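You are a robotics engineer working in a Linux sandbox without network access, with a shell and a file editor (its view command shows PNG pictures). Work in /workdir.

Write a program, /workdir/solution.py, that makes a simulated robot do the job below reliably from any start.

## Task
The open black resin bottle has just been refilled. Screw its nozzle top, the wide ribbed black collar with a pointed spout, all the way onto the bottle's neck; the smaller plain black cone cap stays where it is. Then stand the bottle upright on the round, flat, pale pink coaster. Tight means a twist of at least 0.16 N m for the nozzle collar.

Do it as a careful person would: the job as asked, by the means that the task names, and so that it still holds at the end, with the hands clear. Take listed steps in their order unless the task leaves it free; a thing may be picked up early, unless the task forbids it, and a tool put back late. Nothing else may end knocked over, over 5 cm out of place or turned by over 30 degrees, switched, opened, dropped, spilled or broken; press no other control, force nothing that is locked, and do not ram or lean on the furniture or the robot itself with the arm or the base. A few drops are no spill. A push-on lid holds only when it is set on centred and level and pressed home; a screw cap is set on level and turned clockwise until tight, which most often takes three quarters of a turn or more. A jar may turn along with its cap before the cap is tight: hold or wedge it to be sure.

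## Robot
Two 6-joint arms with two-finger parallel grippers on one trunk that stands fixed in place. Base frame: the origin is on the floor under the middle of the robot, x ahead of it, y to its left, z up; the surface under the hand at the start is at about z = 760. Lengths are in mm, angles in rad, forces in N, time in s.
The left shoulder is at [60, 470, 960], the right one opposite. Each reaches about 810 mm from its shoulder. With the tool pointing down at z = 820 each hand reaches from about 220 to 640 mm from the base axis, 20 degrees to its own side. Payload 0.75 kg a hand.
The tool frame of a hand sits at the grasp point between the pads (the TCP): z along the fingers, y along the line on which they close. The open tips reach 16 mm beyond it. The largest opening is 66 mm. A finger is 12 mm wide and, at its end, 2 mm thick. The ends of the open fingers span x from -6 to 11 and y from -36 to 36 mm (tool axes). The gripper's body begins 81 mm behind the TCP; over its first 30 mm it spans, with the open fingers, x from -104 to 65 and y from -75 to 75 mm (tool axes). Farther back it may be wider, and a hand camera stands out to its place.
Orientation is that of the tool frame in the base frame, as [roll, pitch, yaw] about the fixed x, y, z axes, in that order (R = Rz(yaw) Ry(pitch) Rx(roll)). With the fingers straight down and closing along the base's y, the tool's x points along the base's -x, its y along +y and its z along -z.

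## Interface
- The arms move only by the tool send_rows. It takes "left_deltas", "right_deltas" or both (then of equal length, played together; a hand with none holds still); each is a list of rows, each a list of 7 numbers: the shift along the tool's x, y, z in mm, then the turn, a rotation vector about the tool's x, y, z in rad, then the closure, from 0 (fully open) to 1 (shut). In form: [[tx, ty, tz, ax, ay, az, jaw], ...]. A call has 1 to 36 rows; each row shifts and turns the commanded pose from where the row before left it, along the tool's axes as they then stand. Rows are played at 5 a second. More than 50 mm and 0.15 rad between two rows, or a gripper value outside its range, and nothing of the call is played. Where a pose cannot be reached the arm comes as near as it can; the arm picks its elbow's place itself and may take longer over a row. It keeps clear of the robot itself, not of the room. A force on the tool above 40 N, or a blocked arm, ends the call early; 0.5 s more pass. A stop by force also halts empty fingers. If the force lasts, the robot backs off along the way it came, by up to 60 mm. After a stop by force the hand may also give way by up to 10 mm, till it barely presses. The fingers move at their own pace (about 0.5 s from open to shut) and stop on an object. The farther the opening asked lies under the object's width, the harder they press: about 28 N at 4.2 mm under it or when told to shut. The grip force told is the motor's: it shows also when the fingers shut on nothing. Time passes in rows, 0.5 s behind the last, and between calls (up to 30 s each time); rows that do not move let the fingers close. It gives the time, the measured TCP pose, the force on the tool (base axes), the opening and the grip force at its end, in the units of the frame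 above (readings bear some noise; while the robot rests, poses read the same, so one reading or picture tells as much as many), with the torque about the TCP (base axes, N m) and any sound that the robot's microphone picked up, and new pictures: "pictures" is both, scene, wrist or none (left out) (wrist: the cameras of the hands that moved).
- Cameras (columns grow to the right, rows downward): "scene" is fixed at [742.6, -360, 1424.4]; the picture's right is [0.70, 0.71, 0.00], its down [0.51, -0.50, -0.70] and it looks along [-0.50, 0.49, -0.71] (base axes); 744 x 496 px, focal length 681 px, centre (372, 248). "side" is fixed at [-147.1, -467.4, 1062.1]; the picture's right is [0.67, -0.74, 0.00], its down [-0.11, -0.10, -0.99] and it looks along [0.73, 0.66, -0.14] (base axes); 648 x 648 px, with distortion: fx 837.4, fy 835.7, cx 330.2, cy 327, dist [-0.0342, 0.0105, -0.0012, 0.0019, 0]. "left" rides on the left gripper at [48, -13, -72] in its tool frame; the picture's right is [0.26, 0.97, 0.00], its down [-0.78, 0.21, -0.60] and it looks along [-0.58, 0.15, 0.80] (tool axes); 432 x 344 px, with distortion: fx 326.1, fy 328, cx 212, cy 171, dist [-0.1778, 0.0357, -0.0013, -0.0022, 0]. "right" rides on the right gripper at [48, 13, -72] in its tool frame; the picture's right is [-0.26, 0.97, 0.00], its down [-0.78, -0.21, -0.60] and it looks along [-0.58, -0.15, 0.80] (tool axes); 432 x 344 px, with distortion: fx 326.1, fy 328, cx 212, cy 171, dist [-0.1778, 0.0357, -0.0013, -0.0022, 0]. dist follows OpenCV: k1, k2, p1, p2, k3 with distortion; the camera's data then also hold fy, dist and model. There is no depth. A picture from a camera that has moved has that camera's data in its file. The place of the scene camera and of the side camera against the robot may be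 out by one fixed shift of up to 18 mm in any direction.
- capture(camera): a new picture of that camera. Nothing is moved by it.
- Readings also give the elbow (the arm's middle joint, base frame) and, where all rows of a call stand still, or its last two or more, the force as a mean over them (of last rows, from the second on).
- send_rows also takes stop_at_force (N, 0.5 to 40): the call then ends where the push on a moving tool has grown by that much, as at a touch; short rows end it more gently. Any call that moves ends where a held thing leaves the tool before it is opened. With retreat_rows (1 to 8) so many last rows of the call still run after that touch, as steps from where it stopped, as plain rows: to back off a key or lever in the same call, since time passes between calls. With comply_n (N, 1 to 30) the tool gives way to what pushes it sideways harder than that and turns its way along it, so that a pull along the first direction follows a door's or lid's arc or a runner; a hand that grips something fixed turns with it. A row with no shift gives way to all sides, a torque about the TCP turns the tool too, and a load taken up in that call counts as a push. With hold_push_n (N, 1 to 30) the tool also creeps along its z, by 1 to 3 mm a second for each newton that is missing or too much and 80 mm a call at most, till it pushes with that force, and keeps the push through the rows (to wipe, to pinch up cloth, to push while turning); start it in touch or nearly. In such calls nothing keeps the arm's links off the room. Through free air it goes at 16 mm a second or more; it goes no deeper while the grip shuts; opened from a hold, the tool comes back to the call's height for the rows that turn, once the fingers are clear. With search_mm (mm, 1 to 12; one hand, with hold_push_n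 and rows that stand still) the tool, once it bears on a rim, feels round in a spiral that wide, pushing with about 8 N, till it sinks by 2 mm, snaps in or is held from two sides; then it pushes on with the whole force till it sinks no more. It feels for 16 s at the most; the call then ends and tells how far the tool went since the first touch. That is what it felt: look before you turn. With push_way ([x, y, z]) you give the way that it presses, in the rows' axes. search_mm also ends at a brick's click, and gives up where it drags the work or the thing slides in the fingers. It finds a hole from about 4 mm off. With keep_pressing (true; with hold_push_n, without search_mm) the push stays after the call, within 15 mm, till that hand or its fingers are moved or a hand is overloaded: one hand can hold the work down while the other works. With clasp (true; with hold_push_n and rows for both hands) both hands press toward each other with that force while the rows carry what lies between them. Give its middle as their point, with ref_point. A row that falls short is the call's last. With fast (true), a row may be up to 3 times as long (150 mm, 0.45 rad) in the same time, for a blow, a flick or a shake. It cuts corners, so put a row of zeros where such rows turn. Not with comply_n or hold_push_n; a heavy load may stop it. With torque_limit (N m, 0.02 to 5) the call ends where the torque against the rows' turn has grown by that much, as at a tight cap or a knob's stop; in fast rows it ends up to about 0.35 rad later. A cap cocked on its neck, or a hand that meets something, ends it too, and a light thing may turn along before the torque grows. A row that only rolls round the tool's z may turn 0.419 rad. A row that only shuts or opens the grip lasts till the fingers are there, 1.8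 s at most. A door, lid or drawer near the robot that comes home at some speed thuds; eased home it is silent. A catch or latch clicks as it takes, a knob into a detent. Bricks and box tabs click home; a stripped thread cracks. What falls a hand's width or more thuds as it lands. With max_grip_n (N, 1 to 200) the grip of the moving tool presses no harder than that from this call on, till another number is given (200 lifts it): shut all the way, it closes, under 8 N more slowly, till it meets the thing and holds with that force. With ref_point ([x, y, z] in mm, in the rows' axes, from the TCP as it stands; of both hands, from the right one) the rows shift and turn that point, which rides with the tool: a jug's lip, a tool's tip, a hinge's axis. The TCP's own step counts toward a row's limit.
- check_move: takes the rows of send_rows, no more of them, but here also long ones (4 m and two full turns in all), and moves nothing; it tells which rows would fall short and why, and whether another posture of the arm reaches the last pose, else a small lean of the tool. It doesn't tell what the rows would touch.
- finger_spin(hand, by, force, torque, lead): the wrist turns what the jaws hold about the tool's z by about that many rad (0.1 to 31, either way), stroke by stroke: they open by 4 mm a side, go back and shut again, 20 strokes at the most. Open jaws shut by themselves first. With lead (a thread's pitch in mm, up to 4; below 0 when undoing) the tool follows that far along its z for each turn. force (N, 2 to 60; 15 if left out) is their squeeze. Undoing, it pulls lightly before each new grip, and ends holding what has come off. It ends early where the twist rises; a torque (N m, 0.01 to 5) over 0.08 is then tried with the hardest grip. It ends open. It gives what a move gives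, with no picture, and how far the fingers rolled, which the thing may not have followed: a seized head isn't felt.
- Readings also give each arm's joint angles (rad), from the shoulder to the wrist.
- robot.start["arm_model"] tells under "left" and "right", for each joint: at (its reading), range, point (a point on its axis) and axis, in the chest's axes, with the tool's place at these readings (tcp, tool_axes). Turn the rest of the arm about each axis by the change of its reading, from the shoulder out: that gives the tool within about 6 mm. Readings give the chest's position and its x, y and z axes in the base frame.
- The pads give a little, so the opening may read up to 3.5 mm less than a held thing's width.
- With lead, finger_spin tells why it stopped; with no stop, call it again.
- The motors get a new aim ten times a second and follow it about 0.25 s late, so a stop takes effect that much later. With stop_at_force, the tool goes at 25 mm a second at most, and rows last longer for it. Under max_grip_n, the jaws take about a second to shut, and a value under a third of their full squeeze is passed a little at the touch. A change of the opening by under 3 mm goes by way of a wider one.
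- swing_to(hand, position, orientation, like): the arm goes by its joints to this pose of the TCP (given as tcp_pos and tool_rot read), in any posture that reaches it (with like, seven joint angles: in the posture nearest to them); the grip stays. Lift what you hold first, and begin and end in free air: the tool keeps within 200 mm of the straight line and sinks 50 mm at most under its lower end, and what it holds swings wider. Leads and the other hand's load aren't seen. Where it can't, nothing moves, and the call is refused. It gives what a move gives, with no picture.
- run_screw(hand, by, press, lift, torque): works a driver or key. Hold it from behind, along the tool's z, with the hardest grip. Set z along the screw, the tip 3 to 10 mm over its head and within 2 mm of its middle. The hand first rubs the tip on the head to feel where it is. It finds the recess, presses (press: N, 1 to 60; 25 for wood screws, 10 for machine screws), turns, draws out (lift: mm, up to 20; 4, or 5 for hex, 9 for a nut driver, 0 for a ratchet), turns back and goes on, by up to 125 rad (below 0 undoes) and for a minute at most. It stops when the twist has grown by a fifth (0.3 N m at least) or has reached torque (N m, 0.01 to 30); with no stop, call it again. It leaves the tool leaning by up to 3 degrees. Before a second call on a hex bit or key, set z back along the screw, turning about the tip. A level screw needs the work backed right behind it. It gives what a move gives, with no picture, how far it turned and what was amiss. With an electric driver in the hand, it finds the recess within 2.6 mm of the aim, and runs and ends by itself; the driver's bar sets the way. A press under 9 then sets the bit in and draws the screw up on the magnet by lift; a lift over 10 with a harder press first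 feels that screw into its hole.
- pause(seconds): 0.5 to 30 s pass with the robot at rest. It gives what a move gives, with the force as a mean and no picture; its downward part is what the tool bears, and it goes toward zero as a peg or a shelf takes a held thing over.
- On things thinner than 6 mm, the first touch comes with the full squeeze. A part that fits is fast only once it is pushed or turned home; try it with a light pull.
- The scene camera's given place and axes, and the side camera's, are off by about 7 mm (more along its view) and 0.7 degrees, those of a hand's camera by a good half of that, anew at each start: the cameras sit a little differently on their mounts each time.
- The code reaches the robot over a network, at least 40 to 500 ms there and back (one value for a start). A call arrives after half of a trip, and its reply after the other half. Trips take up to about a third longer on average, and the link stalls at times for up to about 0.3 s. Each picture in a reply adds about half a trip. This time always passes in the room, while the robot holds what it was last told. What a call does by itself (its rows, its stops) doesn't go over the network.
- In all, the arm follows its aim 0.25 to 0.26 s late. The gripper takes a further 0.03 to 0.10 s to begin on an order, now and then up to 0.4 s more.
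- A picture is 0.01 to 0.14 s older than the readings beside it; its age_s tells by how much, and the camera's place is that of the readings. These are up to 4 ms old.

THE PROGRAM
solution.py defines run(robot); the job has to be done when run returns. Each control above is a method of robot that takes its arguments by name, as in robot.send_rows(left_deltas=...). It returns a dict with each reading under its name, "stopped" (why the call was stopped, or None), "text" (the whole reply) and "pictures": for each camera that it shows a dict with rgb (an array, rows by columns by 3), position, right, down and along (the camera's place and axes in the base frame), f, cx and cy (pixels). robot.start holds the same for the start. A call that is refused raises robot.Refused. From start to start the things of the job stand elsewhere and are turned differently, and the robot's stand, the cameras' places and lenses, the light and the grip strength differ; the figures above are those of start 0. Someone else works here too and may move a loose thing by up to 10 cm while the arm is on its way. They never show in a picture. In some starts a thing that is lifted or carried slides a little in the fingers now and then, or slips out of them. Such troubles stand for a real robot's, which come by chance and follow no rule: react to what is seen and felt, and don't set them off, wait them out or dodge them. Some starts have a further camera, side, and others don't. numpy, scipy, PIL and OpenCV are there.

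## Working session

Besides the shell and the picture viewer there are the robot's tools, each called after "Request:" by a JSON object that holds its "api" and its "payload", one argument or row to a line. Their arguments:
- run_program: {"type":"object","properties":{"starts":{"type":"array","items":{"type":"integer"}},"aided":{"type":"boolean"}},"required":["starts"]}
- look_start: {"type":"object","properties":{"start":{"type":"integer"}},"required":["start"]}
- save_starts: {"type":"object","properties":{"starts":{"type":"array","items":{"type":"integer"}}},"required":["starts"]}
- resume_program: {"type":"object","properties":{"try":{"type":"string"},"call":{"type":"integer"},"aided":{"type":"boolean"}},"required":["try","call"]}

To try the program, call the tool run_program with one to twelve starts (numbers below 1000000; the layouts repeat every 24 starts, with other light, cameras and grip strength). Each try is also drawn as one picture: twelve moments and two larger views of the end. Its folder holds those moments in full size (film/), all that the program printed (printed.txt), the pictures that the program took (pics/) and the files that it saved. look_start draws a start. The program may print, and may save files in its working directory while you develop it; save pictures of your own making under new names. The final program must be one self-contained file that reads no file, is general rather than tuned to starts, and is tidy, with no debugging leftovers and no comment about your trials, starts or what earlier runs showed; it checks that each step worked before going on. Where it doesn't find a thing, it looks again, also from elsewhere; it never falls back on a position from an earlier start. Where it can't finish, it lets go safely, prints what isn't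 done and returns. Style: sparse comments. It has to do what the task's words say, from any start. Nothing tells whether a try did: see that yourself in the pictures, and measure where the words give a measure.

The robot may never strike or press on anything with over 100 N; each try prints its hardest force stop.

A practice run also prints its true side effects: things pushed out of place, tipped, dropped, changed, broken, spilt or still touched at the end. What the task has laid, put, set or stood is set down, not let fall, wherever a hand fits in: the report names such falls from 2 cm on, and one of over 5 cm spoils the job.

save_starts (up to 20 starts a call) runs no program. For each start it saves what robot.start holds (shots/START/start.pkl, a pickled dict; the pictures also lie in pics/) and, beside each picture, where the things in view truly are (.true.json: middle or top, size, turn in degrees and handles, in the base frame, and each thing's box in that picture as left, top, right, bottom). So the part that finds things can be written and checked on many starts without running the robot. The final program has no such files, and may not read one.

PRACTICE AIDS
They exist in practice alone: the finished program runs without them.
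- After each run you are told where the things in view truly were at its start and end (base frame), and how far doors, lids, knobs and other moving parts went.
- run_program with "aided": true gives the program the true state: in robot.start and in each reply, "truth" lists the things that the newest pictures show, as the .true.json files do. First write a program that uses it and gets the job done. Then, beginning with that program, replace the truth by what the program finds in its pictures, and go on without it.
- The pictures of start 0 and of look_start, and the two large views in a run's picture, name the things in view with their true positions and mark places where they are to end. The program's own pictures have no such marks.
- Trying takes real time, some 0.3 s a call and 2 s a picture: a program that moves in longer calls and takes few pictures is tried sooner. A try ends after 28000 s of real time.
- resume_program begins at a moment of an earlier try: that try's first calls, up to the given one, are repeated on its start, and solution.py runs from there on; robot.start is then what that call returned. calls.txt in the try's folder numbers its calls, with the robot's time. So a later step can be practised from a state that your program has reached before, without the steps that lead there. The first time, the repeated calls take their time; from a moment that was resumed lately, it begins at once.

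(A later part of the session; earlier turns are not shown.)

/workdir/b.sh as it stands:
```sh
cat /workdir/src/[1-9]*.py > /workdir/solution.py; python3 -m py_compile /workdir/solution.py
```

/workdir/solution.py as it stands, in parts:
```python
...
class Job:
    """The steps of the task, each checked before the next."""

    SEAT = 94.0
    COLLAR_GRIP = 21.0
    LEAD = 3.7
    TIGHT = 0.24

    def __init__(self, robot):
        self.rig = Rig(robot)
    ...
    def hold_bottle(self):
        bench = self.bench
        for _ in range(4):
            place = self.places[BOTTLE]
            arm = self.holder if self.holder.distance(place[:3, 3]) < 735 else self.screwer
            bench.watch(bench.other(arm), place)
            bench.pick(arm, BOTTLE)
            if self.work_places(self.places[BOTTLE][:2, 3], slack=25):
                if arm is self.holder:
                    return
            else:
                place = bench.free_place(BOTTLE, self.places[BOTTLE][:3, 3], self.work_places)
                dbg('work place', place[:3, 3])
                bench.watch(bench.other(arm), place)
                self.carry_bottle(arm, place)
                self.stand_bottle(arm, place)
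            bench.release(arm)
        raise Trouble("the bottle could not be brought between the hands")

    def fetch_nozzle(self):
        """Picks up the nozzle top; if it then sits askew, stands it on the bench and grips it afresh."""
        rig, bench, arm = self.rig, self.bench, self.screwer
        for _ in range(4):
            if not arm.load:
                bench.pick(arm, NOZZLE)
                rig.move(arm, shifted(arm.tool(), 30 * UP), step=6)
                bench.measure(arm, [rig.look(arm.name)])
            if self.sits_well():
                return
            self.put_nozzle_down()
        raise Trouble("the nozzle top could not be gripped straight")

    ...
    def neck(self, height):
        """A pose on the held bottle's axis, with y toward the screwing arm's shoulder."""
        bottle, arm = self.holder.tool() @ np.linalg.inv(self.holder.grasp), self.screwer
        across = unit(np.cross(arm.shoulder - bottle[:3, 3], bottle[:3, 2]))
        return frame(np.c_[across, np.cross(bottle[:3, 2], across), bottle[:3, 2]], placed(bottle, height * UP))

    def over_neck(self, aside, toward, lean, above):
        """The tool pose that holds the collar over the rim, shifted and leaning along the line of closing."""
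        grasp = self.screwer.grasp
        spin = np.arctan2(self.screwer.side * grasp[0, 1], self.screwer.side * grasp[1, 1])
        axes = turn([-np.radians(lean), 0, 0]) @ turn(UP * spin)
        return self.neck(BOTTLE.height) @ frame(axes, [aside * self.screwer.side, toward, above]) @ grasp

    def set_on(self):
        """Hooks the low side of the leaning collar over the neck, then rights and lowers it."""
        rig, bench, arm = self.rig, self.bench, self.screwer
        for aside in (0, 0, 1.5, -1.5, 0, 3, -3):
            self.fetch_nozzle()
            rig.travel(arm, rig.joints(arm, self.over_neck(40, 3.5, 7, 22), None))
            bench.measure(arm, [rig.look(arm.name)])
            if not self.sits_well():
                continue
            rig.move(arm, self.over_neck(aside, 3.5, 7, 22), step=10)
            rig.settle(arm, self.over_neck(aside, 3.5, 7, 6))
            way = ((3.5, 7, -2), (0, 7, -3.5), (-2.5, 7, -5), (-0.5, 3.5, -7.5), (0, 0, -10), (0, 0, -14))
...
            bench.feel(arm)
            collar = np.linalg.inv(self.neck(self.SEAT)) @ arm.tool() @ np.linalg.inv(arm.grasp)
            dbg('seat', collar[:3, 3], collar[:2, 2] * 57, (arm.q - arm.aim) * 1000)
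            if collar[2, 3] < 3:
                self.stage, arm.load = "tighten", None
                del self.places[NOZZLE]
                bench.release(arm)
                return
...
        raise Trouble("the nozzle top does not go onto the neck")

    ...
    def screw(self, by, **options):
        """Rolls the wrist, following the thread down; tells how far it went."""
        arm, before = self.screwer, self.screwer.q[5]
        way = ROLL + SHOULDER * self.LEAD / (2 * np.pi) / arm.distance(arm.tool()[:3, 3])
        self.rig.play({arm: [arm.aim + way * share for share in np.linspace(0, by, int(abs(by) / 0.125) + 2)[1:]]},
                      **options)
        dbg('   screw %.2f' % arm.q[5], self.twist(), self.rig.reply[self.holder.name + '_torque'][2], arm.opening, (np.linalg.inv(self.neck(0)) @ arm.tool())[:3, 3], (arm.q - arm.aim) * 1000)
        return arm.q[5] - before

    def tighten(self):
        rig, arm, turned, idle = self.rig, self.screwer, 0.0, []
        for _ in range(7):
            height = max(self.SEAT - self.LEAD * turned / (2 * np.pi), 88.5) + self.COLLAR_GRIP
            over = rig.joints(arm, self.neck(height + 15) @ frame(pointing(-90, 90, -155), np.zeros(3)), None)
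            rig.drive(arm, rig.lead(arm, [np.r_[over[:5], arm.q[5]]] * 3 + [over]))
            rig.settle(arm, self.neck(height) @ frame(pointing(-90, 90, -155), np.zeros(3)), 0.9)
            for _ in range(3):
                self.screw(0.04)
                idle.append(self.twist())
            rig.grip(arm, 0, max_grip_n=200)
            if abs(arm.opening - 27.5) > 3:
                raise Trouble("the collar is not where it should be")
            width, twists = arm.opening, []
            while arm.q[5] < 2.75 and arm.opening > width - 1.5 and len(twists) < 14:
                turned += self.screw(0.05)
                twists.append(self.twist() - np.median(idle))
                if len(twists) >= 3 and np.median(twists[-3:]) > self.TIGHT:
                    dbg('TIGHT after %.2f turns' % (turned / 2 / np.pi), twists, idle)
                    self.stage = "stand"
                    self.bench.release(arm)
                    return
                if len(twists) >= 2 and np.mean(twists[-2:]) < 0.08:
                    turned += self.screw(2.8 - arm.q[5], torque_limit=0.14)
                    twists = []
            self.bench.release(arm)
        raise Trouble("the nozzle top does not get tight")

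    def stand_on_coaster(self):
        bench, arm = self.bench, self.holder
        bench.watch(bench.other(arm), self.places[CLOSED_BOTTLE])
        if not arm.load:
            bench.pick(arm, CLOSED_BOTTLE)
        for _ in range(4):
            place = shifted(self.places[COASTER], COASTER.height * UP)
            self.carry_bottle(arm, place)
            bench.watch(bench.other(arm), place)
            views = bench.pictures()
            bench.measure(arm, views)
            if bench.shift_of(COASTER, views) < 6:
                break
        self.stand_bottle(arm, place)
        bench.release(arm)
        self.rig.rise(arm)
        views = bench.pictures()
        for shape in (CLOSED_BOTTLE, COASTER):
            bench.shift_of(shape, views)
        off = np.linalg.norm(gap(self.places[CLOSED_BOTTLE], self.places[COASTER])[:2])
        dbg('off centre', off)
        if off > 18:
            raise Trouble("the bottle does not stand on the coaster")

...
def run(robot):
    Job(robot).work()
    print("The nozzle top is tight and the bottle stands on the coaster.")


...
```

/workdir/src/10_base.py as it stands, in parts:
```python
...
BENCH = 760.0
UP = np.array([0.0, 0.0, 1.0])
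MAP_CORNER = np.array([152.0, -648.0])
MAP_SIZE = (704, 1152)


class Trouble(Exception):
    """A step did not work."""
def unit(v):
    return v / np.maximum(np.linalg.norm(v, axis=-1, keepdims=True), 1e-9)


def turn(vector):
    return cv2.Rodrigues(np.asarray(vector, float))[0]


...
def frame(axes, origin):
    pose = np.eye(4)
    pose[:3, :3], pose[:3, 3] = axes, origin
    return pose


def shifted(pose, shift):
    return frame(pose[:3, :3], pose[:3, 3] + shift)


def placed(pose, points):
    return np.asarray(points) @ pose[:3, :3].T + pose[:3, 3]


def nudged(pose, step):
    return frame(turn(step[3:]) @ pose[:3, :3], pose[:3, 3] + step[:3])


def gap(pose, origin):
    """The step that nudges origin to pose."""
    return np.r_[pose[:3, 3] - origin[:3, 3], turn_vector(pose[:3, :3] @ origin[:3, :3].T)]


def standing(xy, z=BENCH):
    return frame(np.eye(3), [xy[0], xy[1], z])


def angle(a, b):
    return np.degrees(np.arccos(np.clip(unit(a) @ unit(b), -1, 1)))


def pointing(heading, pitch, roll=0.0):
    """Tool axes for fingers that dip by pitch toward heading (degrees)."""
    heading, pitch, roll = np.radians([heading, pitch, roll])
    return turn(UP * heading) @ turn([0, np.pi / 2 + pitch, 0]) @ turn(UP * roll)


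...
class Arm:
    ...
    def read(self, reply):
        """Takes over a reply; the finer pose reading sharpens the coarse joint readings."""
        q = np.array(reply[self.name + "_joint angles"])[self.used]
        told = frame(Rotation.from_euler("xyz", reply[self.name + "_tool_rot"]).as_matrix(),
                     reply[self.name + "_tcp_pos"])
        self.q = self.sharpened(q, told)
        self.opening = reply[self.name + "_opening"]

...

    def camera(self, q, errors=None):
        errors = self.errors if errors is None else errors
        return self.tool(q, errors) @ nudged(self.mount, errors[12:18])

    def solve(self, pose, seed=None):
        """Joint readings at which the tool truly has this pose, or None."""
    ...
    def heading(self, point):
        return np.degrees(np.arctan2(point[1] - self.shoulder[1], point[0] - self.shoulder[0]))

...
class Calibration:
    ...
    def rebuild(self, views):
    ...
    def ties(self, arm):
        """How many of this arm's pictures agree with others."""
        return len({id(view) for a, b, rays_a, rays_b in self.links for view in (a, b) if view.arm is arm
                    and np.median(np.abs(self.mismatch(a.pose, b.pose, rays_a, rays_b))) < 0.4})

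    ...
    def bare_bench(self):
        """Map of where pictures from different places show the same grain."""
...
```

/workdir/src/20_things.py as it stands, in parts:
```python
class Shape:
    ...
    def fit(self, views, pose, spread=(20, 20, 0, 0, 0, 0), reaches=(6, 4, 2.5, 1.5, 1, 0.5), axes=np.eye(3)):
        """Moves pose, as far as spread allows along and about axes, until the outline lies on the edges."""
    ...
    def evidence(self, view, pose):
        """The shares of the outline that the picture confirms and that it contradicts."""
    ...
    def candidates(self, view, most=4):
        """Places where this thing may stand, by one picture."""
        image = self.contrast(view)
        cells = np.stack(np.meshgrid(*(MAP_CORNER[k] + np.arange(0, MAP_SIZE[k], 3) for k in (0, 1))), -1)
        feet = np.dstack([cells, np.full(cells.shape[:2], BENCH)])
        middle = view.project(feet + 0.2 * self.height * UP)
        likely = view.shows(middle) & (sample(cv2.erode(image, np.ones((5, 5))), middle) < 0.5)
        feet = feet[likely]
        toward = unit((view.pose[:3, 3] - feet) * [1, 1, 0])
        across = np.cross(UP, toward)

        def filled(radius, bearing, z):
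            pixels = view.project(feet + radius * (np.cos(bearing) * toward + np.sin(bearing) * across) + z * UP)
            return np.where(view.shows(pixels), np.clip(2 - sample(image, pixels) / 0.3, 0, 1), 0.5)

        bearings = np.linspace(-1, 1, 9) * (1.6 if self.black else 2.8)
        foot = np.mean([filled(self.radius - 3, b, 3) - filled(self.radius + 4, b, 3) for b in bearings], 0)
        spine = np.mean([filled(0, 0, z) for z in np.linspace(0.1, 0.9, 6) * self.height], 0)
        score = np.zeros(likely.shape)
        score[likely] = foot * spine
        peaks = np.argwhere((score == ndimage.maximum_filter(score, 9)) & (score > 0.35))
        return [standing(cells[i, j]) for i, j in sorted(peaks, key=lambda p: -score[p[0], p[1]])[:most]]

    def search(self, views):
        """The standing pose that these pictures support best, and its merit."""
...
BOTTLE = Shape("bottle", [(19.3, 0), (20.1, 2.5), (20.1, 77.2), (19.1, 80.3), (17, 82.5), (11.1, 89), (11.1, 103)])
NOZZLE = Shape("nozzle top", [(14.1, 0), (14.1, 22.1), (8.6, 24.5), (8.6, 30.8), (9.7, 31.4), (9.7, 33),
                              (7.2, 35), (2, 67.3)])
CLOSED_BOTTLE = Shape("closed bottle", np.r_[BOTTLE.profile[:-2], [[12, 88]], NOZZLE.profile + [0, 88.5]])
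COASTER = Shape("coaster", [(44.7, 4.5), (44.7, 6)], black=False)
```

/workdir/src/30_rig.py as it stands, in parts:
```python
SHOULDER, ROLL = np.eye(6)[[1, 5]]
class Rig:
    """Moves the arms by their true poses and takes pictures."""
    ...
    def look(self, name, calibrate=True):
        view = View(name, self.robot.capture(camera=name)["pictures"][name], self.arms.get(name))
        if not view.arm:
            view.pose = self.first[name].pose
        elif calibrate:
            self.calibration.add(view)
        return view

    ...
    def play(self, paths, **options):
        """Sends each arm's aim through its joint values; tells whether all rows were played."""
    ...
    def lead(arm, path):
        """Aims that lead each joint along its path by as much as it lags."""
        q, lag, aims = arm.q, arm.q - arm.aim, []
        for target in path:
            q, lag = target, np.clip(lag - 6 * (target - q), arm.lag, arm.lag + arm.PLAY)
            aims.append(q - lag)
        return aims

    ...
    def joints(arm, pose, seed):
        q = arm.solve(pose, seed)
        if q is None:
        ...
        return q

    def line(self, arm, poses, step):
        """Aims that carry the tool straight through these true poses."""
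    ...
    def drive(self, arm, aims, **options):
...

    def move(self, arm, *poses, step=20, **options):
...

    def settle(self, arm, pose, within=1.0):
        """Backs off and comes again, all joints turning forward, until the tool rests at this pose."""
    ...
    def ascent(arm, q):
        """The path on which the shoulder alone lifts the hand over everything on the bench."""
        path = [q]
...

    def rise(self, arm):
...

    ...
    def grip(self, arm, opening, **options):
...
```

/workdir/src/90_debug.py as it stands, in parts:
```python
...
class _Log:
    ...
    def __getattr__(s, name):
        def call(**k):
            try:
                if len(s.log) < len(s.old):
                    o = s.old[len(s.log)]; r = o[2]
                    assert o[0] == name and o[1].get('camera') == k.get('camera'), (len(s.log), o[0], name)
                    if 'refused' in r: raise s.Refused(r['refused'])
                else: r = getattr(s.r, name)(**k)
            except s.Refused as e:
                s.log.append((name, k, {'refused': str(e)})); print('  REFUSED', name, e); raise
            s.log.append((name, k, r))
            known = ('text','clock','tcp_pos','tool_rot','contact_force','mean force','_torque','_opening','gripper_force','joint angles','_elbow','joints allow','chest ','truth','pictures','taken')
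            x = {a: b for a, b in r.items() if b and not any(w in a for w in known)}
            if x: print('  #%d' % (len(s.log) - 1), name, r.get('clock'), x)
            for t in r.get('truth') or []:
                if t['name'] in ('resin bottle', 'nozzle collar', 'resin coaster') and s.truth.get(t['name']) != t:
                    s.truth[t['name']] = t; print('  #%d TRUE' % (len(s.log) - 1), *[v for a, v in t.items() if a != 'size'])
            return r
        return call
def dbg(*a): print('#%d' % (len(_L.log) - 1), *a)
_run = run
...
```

```bash
cd /workdir; cat > src/40_bench.py <<'E'


def box(*spans):
    sides = [np.linspace(low, high, int((high - low) / 12) + 2) for low, high in spans]
    return np.stack(np.meshgrid(*sides), -1).reshape(-1, 3)


# The open hand as points in the tool frame: fingers, then rail, cameras and wrist.
FINGERS = np.array([[x, side * y, z] for side in (-1, 1) for z in np.linspace(16, -80, 9)
                    for x in (-10 + z / 6, 12 - z / 6) for y in (33, 41 - z / 3)])
BODY = np.r_[box((-30, 30), (-75, 75), (-111, -81)), box((35, 65), (-28, 28), (-90, -72)),
             box((-110, -60), (-22, 22), (-135, -96)), box((-30, 30), (-30, 30), (-230, -111))]
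HAND = np.r_[FINGERS, BODY]

# Tool places of the left hand with heading, pitch and roll; the right hand mirrors them.
SURVEY = [((300, 300, 1020), 20, 95, 0), ((480, 200, 990), 33, 55, 130), ((380, 160, 960), 15, 65, 0),
          ((420, 200, 1050), -30, 100, 0), ((500, 260, 980), 100, 85, 0), ((330, 170, 970), 55, 100, 0)]


class SideGrip:
    """How a bottle is held: by its body, with the fingers almost level."""
    grasps = [frame(pointing(0, 8), [-5, 0, 68])]
    squeeze = 26

    @staticmethod
    def retreat(pose):
        return shifted(pose, 60 * UP - 35 * pose[:3, 2])


class TopGrip:
    """How the nozzle top is held: by its collar, with the spout between the fingers if possible."""
    grasps = [frame(axes, 12 * UP - 9 * axes[:, 2]) for axes in (pointing(0, pitch) for pitch in (90, 70, 50))]
    squeeze = 200

    @staticmethod
    def retreat(pose):
        return shifted(pose, 35 * UP - 35 * pose[:3, 2])


STYLES = {BOTTLE: SideGrip, CLOSED_BOTTLE: SideGrip, NOZZLE: TopGrip}


class Bench:
    """Knows where things are, and picks them up and sets them down."""

    def __init__(self, rig):
        self.rig, self.arms = rig, list(rig.arms.values())
        self.places, self.bare = {}, None

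    def other(self, arm):
        return next(other for other in self.arms if other is not arm)

    @staticmethod
    def survey_pose(arm, station):
        (x, y, z), heading, pitch, roll = station
        return frame(pointing(-arm.side * heading, pitch, -arm.side * roll), [x, arm.side * y, z])

    def park(self, arm):
        q = self.rig.joints(arm, self.survey_pose(arm, SURVEY[0]), None)
        if np.abs(q - arm.q).max() > 0.1:
            self.rig.travel(arm, q)

    def crowded(self, arm, q):
        hand = cKDTree(placed(self.other(arm).tool(), HAND))
        return any(hand.query(placed(arm.tool(on_way), HAND))[0].min() < 35 for on_way in self.rig.ascent(arm, q))

    def travel(self, arm, q):
        """Moves over the top of everything, after the other hand has made room if it is free to."""
        other = self.other(arm)
        if not other.load and self.crowded(arm, q):
            self.park(other)
        try:
            self.rig.travel(arm, q)
        except self.rig.robot.Refused:
            self.park(arm if other.load else other)
            self.rig.travel(arm, q)

    def survey(self):
        rig, views = self.rig, []
        for station in SURVEY:
            paths = {arm: rig.line(arm, [self.survey_pose(arm, station)], 30) for arm in self.arms}
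            if rig.play({arm: aims + aims[-1:] * 2 for arm, aims in paths.items()}):
                views += [rig.look(name, calibrate=False) for name in rig.arms]
        return views

    def calibrate(self):
        calibration = self.rig.calibration
        calibration.rebuild([view for view in self.rig.first.values() if view not in calibration.views] + self.survey())
        dbg('ties', [calibration.ties(arm) for arm in self.arms])
        for arm in self.arms:
            if calibration.ties(arm) < 6:
                cells = CELLS[calibration.bare_bench()]
                if not len(cells):
                    raise Trouble("the bench was not recognised")
                near = cells[arm.distance(cells) <= np.percentile(arm.distance(cells), 40)].mean(0)
                calibration.rebuild(self.look_around(arm, standing(near), calibrate=False))
                self.park(arm)
                dbg('ties', [calibration.ties(arm) for arm in self.arms])
        if min(map(calibration.ties, self.arms)) < 3:
            raise Trouble("the cameras could not be calibrated")
        self.bare = ndimage.binary_closing(calibration.bare_bench(), iterations=3)
        for shape in (BOTTLE, NOZZLE, COASTER):
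            if not self.spot(shape, calibration.views[-16:]):
                raise Trouble(f"the {shape.name} was not found")
            self.bare |= np.linalg.norm(CELLS - self.places[shape][:2, 3], axis=-1) < shape.radius + 12

    def watch(self, arm, place, swerve=0, pitch=70, distance=340):
        """Turns a hand's camera to a place."""
        point, ahead = place[:3, 3] + 40 * UP, [48 - 0.41 * distance, 0, 0.91 * distance - 72]
        for change in (0, -15, 15, -30, 30):
            axes = pointing(arm.heading(point) + swerve, pitch + change)
            q = arm.solve(frame(axes, np.maximum(point - axes @ ahead, [-np.inf, -np.inf, BENCH + 215])))
            if q is not None and q[4] > 0.3 and not (self.other(arm).load and self.crowded(arm, q)):
                return self.travel(arm, q)
        self.park(arm)

    def look_around(self, arm, place, calibrate=True):
        views = []
        for swerve, pitch, distance in ((-30, 70, 400), (0, 55, 470), (35, 70, 400), (10, 85, 320), (0, 70, 360)):
            self.watch(arm, place, swerve, pitch, distance)
            views.append(self.rig.look(arm.name, calibrate))
        return views

    def pictures(self):
        return [self.rig.look(name) for name in (*self.rig.arms, *self.rig.fixed)]

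    def spot(self, shape, views):
        """Notes where these pictures show a thing; tells whether they do."""
        if shape in self.places:
            pose = shape.fit(views, self.places[shape])
            dbg('track', shape.name, pose[:3, 3], np.array([shape.evidence(view, pose) for view in views[-4:]]).ravel())
            if shape.merit(views, pose) > 0.45:
                self.places[shape] = pose
                return True
        pose, merit = shape.search(views)
        dbg('search', shape.name, merit, pose is not None and (pose[:3, 3], pose[:3, 2], np.array([shape.evidence(view, pose) for view in views[-4:]]).ravel()))
        if merit > 0.6:
            self.places[shape] = pose
        return merit > 0.6

    def find(self, shape):
        """Sees where a loose thing is, looking from more and more places if need be."""
        rig, free = self.rig, [arm for arm in self.arms if not arm.load]
        if self.spot(shape, self.pictures()):
            return
        for arm in sorted(free, key=lambda arm: arm.distance(self.places[shape][:3, 3])):
            if self.spot(shape, self.look_around(arm, self.places[shape]) + [rig.look(name) for name in rig.fixed]):
                return
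            self.park(arm)
        if len(free) < 2 or not self.spot(shape, self.survey() + [rig.look(name) for name in rig.fixed]):
            raise Trouble(f"the {shape.name} was not found")

    def shift_of(self, shape, views):
        """How far a thing has moved since it was last seen."""
        before = self.places[shape]
        if not self.spot(shape, views):
            raise Trouble(f"the {shape.name} is no longer where it was")
        return np.linalg.norm(gap(self.places[shape], before) * [1, 1, 1, 30, 30, 30])

    def free_place(self, shape, margin):
        """A nearby place on the bare bench; margin tells by how much a place is within what is wanted."""
        bare = self.bare.copy()
        for other, pose in self.places.items():
            if other is not shape:
                bare &= np.linalg.norm(CELLS - pose[:2, 3], axis=-1) > other.radius + 5
        room = ndimage.distance_transform_edt(bare) - shape.radius
        margins = np.minimum(margin(CELLS), room - 28)
        cost = np.linalg.norm(CELLS - self.places[shape][:2, 3], axis=-1) - 25 * np.minimum(margins, 0)
        suits = margins > -20
        if not suits.any():
            raise Trouble(f"there is no free place for the {shape.name}")
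        dbg('free place', CELLS[suits][cost[suits].argmin()], margins[suits][cost[suits].argmin()])
        return standing(CELLS[suits][cost[suits].argmin()])

    def obstacles(self, arm, shape):
        things = [placed(pose, thing.cloud) for thing, pose in self.places.items() if thing.black and thing is not shape]
        hand = placed(self.other(arm).tool(), HAND) if self.other(arm).load else np.zeros((1, 3))
        return cKDTree(np.concatenate([hand, *things]))

    def ways(self, arm, shape, place):
        """Tool poses with room for the hand that have the thing at place: cost, pose, and joints to come from."""
        style, obstacles, ways = STYLES[shape], self.obstacles(arm, shape), []
        for rank, grasp in enumerate([arm.grasp] if arm.load else style.grasps):
            ahead = np.radians(arm.heading(place[:3, 3])) + np.arctan2(*(place @ grasp)[:2, 1])
            for spin in ahead + np.radians(np.arange(0, 360, 10)):
                pose = place @ frame(turn(UP * spin), np.zeros(3)) @ grasp
                if abs(pose[2, 1]) > 0.25 or placed(pose, BODY)[:, 2].min() < BENCH + 5:
                    continue
                q, away = arm.solve(pose), style.retreat(pose)
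                start = None if q is None else arm.solve(away, q)
                if start is None or min(np.sign(q[4]) * np.array([q[4], start[4]])) < 0.2:
                    continue
                room = min(obstacles.query(placed(p, HAND))[0].min() for p in (pose, away))
                if room > 8:
                    cost = 3 * rank + abs(q[3]) + 0.1 * abs(q[5]) + 5 * abs(pose[2, 1]) + max(0, 45 - room) / 15
                    ways.append((cost, pose, start))
        return ways

    def choose(self, arm, shape, place):
        ways = self.ways(arm, shape, place)
        if not ways:
            raise Trouble(f"the {arm.name} hand has no way to the {shape.name}'s place")
        dbg('choose', shape.name, len(ways), min(ways, key=lambda way: way[0])[::2])
        return min(ways, key=lambda way: way[0])[1:]

    def pick(self, arm, shape):
        """Grips a thing, looking on the way whether it is still where it was."""
        rig = self.rig
        for _ in range(4):
            pose, start = self.choose(arm, shape, self.places[shape])
            grasp = np.linalg.inv(self.places[shape]) @ pose
            self.travel(arm, start)
            if self.shift_of(shape, self.pictures()) < 6:
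                rig.move(arm, shifted(self.places[shape] @ grasp, 8 * UP), step=9)
                if self.shift_of(shape, self.pictures()) < 6:
                    return self.close(arm, shape, self.places[shape] @ grasp)
                rig.move(arm, STYLES[shape].retreat(pose), step=9)
        raise Trouble(f"the {shape.name} does not stay in place")

    def close(self, arm, shape, pose):
        self.rig.settle(arm, pose, 1.3)
        self.rig.grip(arm, 0, max_grip_n=STYLES[shape].squeeze)
        dbg('closed', shape.name, arm.opening, self.rig.reply[arm.name + '_gripper_force'])
        if not -4.5 < arm.opening - 2 * shape.radius < 2.5:
            raise Trouble(f"the {arm.name} hand missed the {shape.name}")
        thing = np.linalg.inv(arm.tool()) @ self.places[shape]
        arm.load, arm.grasp = shape, np.linalg.inv(shifted(thing, [0, -thing[1, 3], 0]))

    def holds(self, arm):
        """Whether the fingers still have their load."""
        if arm.load:
            self.places[arm.load] = standing(arm.held()[:2, 3])
            if arm.opening < 2 * arm.load.radius - 6:
                arm.load = None
        return arm.load is not None

    def feel(self, arm):
        shape = arm.load
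        if not self.holds(arm):
            raise Trouble(f"the {shape.name} slipped out of the {arm.name} hand")

    def measure(self, arm, views):
        """Sees how the held thing sits in the fingers."""
        self.feel(arm)
        shape, tool, fits = arm.load, arm.tool(), []
        for lean, sunk in ((0, 0), (0, 7), (0.2, 3), (-0.2, 3), (0.4, 3), (-0.4, 3)):
            pose = shifted(tool @ frame(turn([0, lean, 0]), np.zeros(3)) @ np.linalg.inv(arm.grasp), -sunk * UP)
            pose = shape.fit(views, pose, (4, 1, 4, 0.015, 0.1, 0.015), axes=tool[:3, :3])
            fits.append((shape.merit(views, pose) - 0.03 * bool(fits), pose))
        merit, pose = max(fits, key=lambda fit: fit[0])
        dbg('measure', shape.name, np.array([fit[0] for fit in fits]), 'change', gap(np.linalg.inv(tool) @ pose, np.linalg.inv(arm.grasp)) * [1, 1, 1, 57, 57, 57], pose[:3, 3], pose[:2, 2] * 57)
        if merit > 0.2:
            arm.grasp = np.linalg.inv(pose) @ tool

    def lift(self, arm, height):
        self.rig.move(arm, shifted(arm.tool(), (BENCH + height - placed(arm.held(), arm.load.cloud)[:, 2].min()) * UP),
                      step=5)

    def carry(self, arm, place):
        """Takes the held thing to just over place: low and round the other things if it can, else over them."""
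        pose, start = self.choose(arm, arm.load, place)
        here, goal = arm.tool(), shifted(pose, (BENCH + 20 - place[2, 3]) * UP)
        points = np.r_[HAND, placed(np.linalg.inv(arm.grasp), arm.load.cloud)]
        way, obstacles = gap(goal, here), self.obstacles(arm, arm.load)
        for bow in (0, 30, -30, 60, -60, 100, -100) if np.linalg.norm(way[3:5]) < 0.3 else ():
            aside = bow * unit(np.cross(UP, way[:3]))
            route = [shifted(nudged(here, way * share), np.sin(np.pi * share) * aside) for share in np.linspace(0, 1, 13)]
            room = [obstacles.query(placed(on_way, points))[0].min() for on_way in route]
            reached = [arm.solve(on_way, arm.q) for on_way in route]
            if min(room) > min(20, room[0] - 2, room[-1] - 2) and all(q is not None and q[4] * arm.q[4] > 0.1
                                                                      for q in reached):
                dbg('carry', bow, min(room))
                return self.rig.move(arm, *route[1:], step=9)
        self.travel(arm, start)
        self.rig.move(arm, goal, step=9)

    def set_down(self, arm, place):
        """Lowers the held thing until it stands at place, and lets go."""
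        rig, pose = self.rig, self.choose(arm, arm.load, place)[0]
        rig.settle(arm, shifted(pose, 6 * UP), 2.0)
        for _ in range(12):
            height = arm.tool()[2, 3]
            rig.drive(arm, [arm.aim + k * SHOULDER / arm.distance(place[:3, 3]) for k in (1, 2)])
            dbg('   lower', arm.held()[:3, 3], (arm.q - arm.aim) * 1000)
            if height - arm.tool()[2, 3] < 0.7 and arm.held()[2, 3] < place[2, 3] + 2.5:
                break
        self.places[arm.load] = standing(arm.held()[:2, 3], place[2, 3])
        self.release(arm)

    def open(self, arm):
        arm.load = None
        if arm.jaw:
            self.rig.grip(arm, min(arm.opening + 6, 66))
            self.rig.grip(arm, 66)

    def release(self, arm):
        """Opens the fingers and draws them clear."""
        self.open(arm)
        style = SideGrip if arm.tool()[2, 2] > -0.5 else TopGrip
        if arm.tool()[2, 3] < BENCH + 100 and arm.solve(style.retreat(arm.tool()), arm.q) is not None:
            self.rig.move(arm, style.retreat(arm.tool()), step=10)
        self.rig.rise(arm)
E
cat > src/50_job.py <<'E'


class Job:
    """The steps of the task, each checked before the next."""

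    SEAT = 94.0
    HOME = 88.5
    COLLAR_GRIP = 22.0
    LEAD = 3.7
    TIGHT = 0.24

    def __init__(self, robot):
        self.rig = Rig(robot)
        self.bench = Bench(self.rig)
        self.places = self.bench.places
        self.holder, self.screwer = self.bench.arms
        self.turned = 0.0
        self.steps = [(self.look_over, "finding the things"), (self.set_on, "setting the nozzle top on"),
                      (self.tighten, "screwing it tight"), (self.stand_on_coaster, "standing the bottle on the coaster")]

    def look_over(self):
        self.bench.calibrate()
        nozzle, coaster = (self.places[shape][:3, 3] for shape in (NOZZLE, COASTER))
        self.screwer, self.holder = sorted(self.bench.arms, key=lambda arm: arm.distance(nozzle) - arm.distance(coaster))

    def work_margin(self, cells):
        """Positive where one hand can hold the bottle while the other comes from above."""
        holder, screwer = self.holder.distance(cells), self.screwer.distance(cells)
        nozzle, coaster = (np.linalg.norm(cells - self.places[shape][:2, 3], axis=-1) for shape in (NOZZLE, COASTER))
        return np.min([holder - 460, 708 - holder, screwer - 330, 540 - screwer, nozzle - 135, coaster - 95], 0)

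    def take_bottle(self, shape, first):
        """Grips the bottle with this hand, or else with the other."""
        bench = self.bench
        arm = first if bench.ways(first, shape, self.places[shape]) else bench.other(first)
        bench.watch(bench.other(arm), self.places[shape])
        bench.pick(arm, shape)
        return arm

    def carry_bottle(self, arm, place):
        bench = self.bench
        bench.lift(arm, 18)
        bench.measure(arm, bench.pictures())
        bench.park(bench.other(arm))
        bench.carry(arm, place)
        bench.watch(bench.other(arm), place)
        views = bench.pictures()
        bench.measure(arm, views)
        return views

    def move_bottle_between_hands(self, arm):
        place = self.bench.free_place(arm.load, self.work_margin)
        self.carry_bottle(arm, place)
        self.bench.set_down(arm, place)

    def hold_bottle(self):
        for _ in range(4):
            place = self.places[BOTTLE]
            arm = self.take_bottle(BOTTLE, self.holder)
            if arm is self.holder and place[2, 2] > 0.9 and self.work_margin(self.places[BOTTLE][:2, 3]) > -25:
                return self.bench.measure(arm, self.bench.pictures())
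            self.move_bottle_between_hands(arm)
        raise Trouble("the bottle could not be brought between the hands")

    def fetch_nozzle(self):
        """Picks up the nozzle top; if it then sits askew, stands it on the bench and grips it afresh."""
        bench, arm = self.bench, self.screwer
        for _ in range(4):
            if not arm.load:
                bench.pick(arm, NOZZLE)
                bench.lift(arm, 28)
                bench.measure(arm, [self.rig.look(arm.name)])
            if self.sits_well():
                return
            self.stand_nozzle(arm)
        raise Trouble("the nozzle top could not be gripped straight")

    def sits_well(self):
        nozzle = np.linalg.inv(self.screwer.grasp)
        return angle(nozzle[:3, 2], -UP) < 5 and abs(nozzle[0, 3]) < 4 and 12 < nozzle[2, 3] < 29

    def stand_nozzle(self, arm):
        def margin(cells):
            bottle = np.linalg.norm(cells - self.places[BOTTLE][:2, 3], axis=-1)
            return np.min([100 - np.abs(self.screwer.distance(cells) - 430), 600 - arm.distance(cells), bottle - 150], 0)

        place = self.bench.free_place(NOZZLE, margin)
        self.bench.carry(arm, place)
        self.bench.measure(arm, self.bench.pictures())
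        self.bench.set_down(arm, place)

    def neck(self, height):
        """A pose on the held bottle's axis, with y toward the screwing arm's shoulder."""
        bottle = self.holder.held()
        across = unit(np.cross(self.screwer.shoulder - bottle[:3, 3], bottle[:3, 2]))
        return frame(np.c_[across, np.cross(bottle[:3, 2], across), bottle[:3, 2]], placed(bottle, height * UP))

    def over_neck(self, aside, toward, lean, above):
        """The tool pose that holds the collar over the rim, shifted and leaning along the line of closing."""
        grasp, side = self.screwer.grasp, self.screwer.side
        axes = turn([-np.radians(lean), 0, 0]) @ turn(UP * np.arctan2(*side * grasp[:2, 1]))
        return self.neck(BOTTLE.height) @ frame(axes, [side * aside, toward, above]) @ grasp

    def set_on(self):
        """Hooks the low side of the leaning collar over the neck, then rights and lowers it."""
        rig, bench, arm = self.rig, self.bench, self.screwer
        if not self.holder.load:
            self.hold_bottle()
        for aside in (0, 0, 1.5, -1.5, 0, 3, -3):
            self.fetch_nozzle()
            bench.travel(arm, rig.joints(arm, self.over_neck(40, 3.5, 7, 22), None))
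            bench.measure(arm, [rig.look(arm.name)])
            if not self.sits_well():
                continue
            rig.move(arm, self.over_neck(aside, 3.5, 7, 22), step=10)
            rig.settle(arm, self.over_neck(aside, 3.5, 7, 6))
            way = ((3.5, 7, -2), (0, 7, -3.5), (-2.5, 7, -5), (-0.5, 3.5, -7.5), (0, 0, -10), (0, 0, -14))
            rig.move(arm, *(self.over_neck(aside, *station) for station in way), step=0.8)
            bench.feel(arm)
            collar = np.linalg.inv(self.neck(self.SEAT)) @ arm.held()
            dbg('seat', collar[:3, 3], collar[:2, 2] * 57, (arm.q - arm.aim) * 1000)
            if collar[2, 3] < 3:
                return bench.open(arm)
            rig.move(arm, self.over_neck(0, 0, 0, 0), self.over_neck(0, 0, 0, 22), step=3)
        raise Trouble("the nozzle top does not go onto the neck")

    def twist(self):
        return self.rig.reply[self.screwer.name + "_torque"][2]

    def screw(self, by, **options):
        """Rolls the wrist, following the thread down; tells how far it went."""
        arm, before = self.screwer, self.screwer.q[5]
        way = ROLL + SHOULDER * self.LEAD / (2 * np.pi) / arm.distance(arm.tool()[:3, 3])
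        self.rig.play({arm: [arm.aim + way * share for share in np.linspace(0, by, int(abs(by) / 0.125) + 2)[1:]]},
                      **options)
        dbg('   screw %.2f' % arm.q[5], self.twist(), self.rig.reply[self.holder.name + '_torque'][2], arm.opening, (np.linalg.inv(self.neck(0)) @ arm.tool())[:3, 3], (arm.q - arm.aim) * 1000)
        return arm.q[5] - before

    def tighten(self):
        rig, arm, idle = self.rig, self.screwer, []
        for _ in range(7):
            height = max(self.SEAT - self.LEAD * self.turned / (2 * np.pi), self.HOME) + self.COLLAR_GRIP
            over = rig.joints(arm, self.neck(height + 15) @ frame(pointing(-90, 90, -155), np.zeros(3)), None)
            rig.drive(arm, rig.lead(arm, [np.r_[over[:5], arm.q[5]]] * 3 + [over]))
            rig.settle(arm, self.neck(height) @ frame(pointing(-90, 90, -155), np.zeros(3)), 0.9)
            for _ in range(3):
                self.screw(0.04)
                idle.append(self.twist())
            rig.grip(arm, 0, max_grip_n=200)
            if abs(arm.opening - 27.5) > 3:
                raise Trouble("the collar is not where it should be")
            width, twists = arm.opening, []
            while arm.q[5] < 2.75 and arm.opening > width - 1.5 and len(twists) < 14:
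                self.turned += self.screw(0.05)
                twists.append(self.twist() - np.median(idle))
                if len(twists) >= 3 and np.median(twists[-3:]) > self.TIGHT:
                    dbg('TIGHT after %.2f turns' % (self.turned / 2 / np.pi), np.array(twists), idle)
                    self.places[CLOSED_BOTTLE], self.holder.load = self.places.pop(BOTTLE), CLOSED_BOTTLE
                    del self.places[NOZZLE]
                    return self.bench.release(arm)
                if len(twists) >= 2 and np.mean(twists[-2:]) < 0.08:
                    self.turned += self.screw(2.8 - arm.q[5], torque_limit=0.14)
                    twists = []
            self.bench.open(arm)
        raise Trouble("the nozzle top does not get tight")

    def stand_on_coaster(self):
        bench, arm = self.bench, self.holder
        if arm.load:
            bench.watch(self.screwer, self.places[CLOSED_BOTTLE])
        else:
            arm = self.take_bottle(CLOSED_BOTTLE, arm)
        for _ in range(4):
            place = shifted(self.places[COASTER], COASTER.height * UP)
            if bench.shift_of(COASTER, self.carry_bottle(arm, place)) < 6:
                break
        bench.set_down(arm, shifted(self.places[COASTER], COASTER.height * UP))
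        bench.park(arm)
        views = bench.pictures()
        for shape in (CLOSED_BOTTLE, COASTER):
            bench.shift_of(shape, views)
        off = np.linalg.norm(gap(self.places[CLOSED_BOTTLE], self.places[COASTER])[:2])
        dbg('off centre', off)
        if off > 15:
            raise Trouble("the bottle does not stand on the coaster")
        bench.park(bench.other(arm))

    def recover(self):
        """Frees the hands that hold nothing, and looks where the loose things are now."""
        bench = self.bench
        for arm in (self.screwer, self.holder):
            if not bench.holds(arm):
                bench.release(arm)
                bench.park(arm)
        for shape in list(self.places):
            if all(arm.load is not shape for arm in bench.arms):
                bench.find(shape)


def run(robot):
    job, shaken = Job(robot), False
    for _ in range(3):
        try:
            if shaken:
                job.recover()
            while job.steps:
                job.steps[0][0]()
                job.steps.pop(0)
            print("The nozzle top is tight and the bottle stands on the coaster.")
            return
        except (Trouble, robot.Refused) as trouble:
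            print(f"While {job.steps[0][1]}: {trouble}.")
            dbg('TROUBLE', trouble)
            shaken = True
    print("Not done: " + ", ".join(words for _, words in job.steps) + ".")
E
python3 - <<'E'
p='src/10_base.py';s=open(p).read()
s=s.replace('''MAP_SIZE = (704, 1152)
''','''MAP_SIZE = (704, 1152)
CELLS = MAP_CORNER + np.stack(np.meshgrid(*map(np.arange, MAP_SIZE)), -1)
''')
s=s.replace('''    def camera(self, q, errors=None):''','''    def held(self):
        return self.tool() @ np.linalg.inv(self.grasp)

    def camera(self, q, errors=None):''')
open(p,'w').write(s)
p='src/20_things.py';s=open(p).read()
s=s.replace("cells = np.stack(np.meshgrid(*(MAP_CORNER[k] + np.arange(0, MAP_SIZE[k], 3) for k in (0, 1))), -1)","cells = CELLS[::3, ::3]")
open(p,'w').write(s)
p='src/90_debug.py';s=open(p).read()
s=s.replace("print('  REFUSED'","_p('  REFUSED'").replace("if x: print(","if x: _p(").replace("t; print(","t; _p(")
s=s.replace("def dbg(*a): print('#%d' % (len(_L.log) - 1), *a)","""_F = open('debug.txt', 'w')
def _p(*a): print(*a, file=_F, flush=True)
def dbg(*a):
    _p('#%d' % (len(_L.log) - 1), *a)
    if a[0].split()[0] in ('seat', 'TIGHT', 'off'): print('#%d' % (len(_L.log) - 1), *a[:2])""")
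s=s.replace("x = {a: b for a, b in r.items() if b and","x = {a[:60]: str(b)[:130] for a, b in r.items() if b and not a.startswith('stopped in') and")
open(p,'w').write(s)
E
sh b.sh
```

```text
(no output)
```

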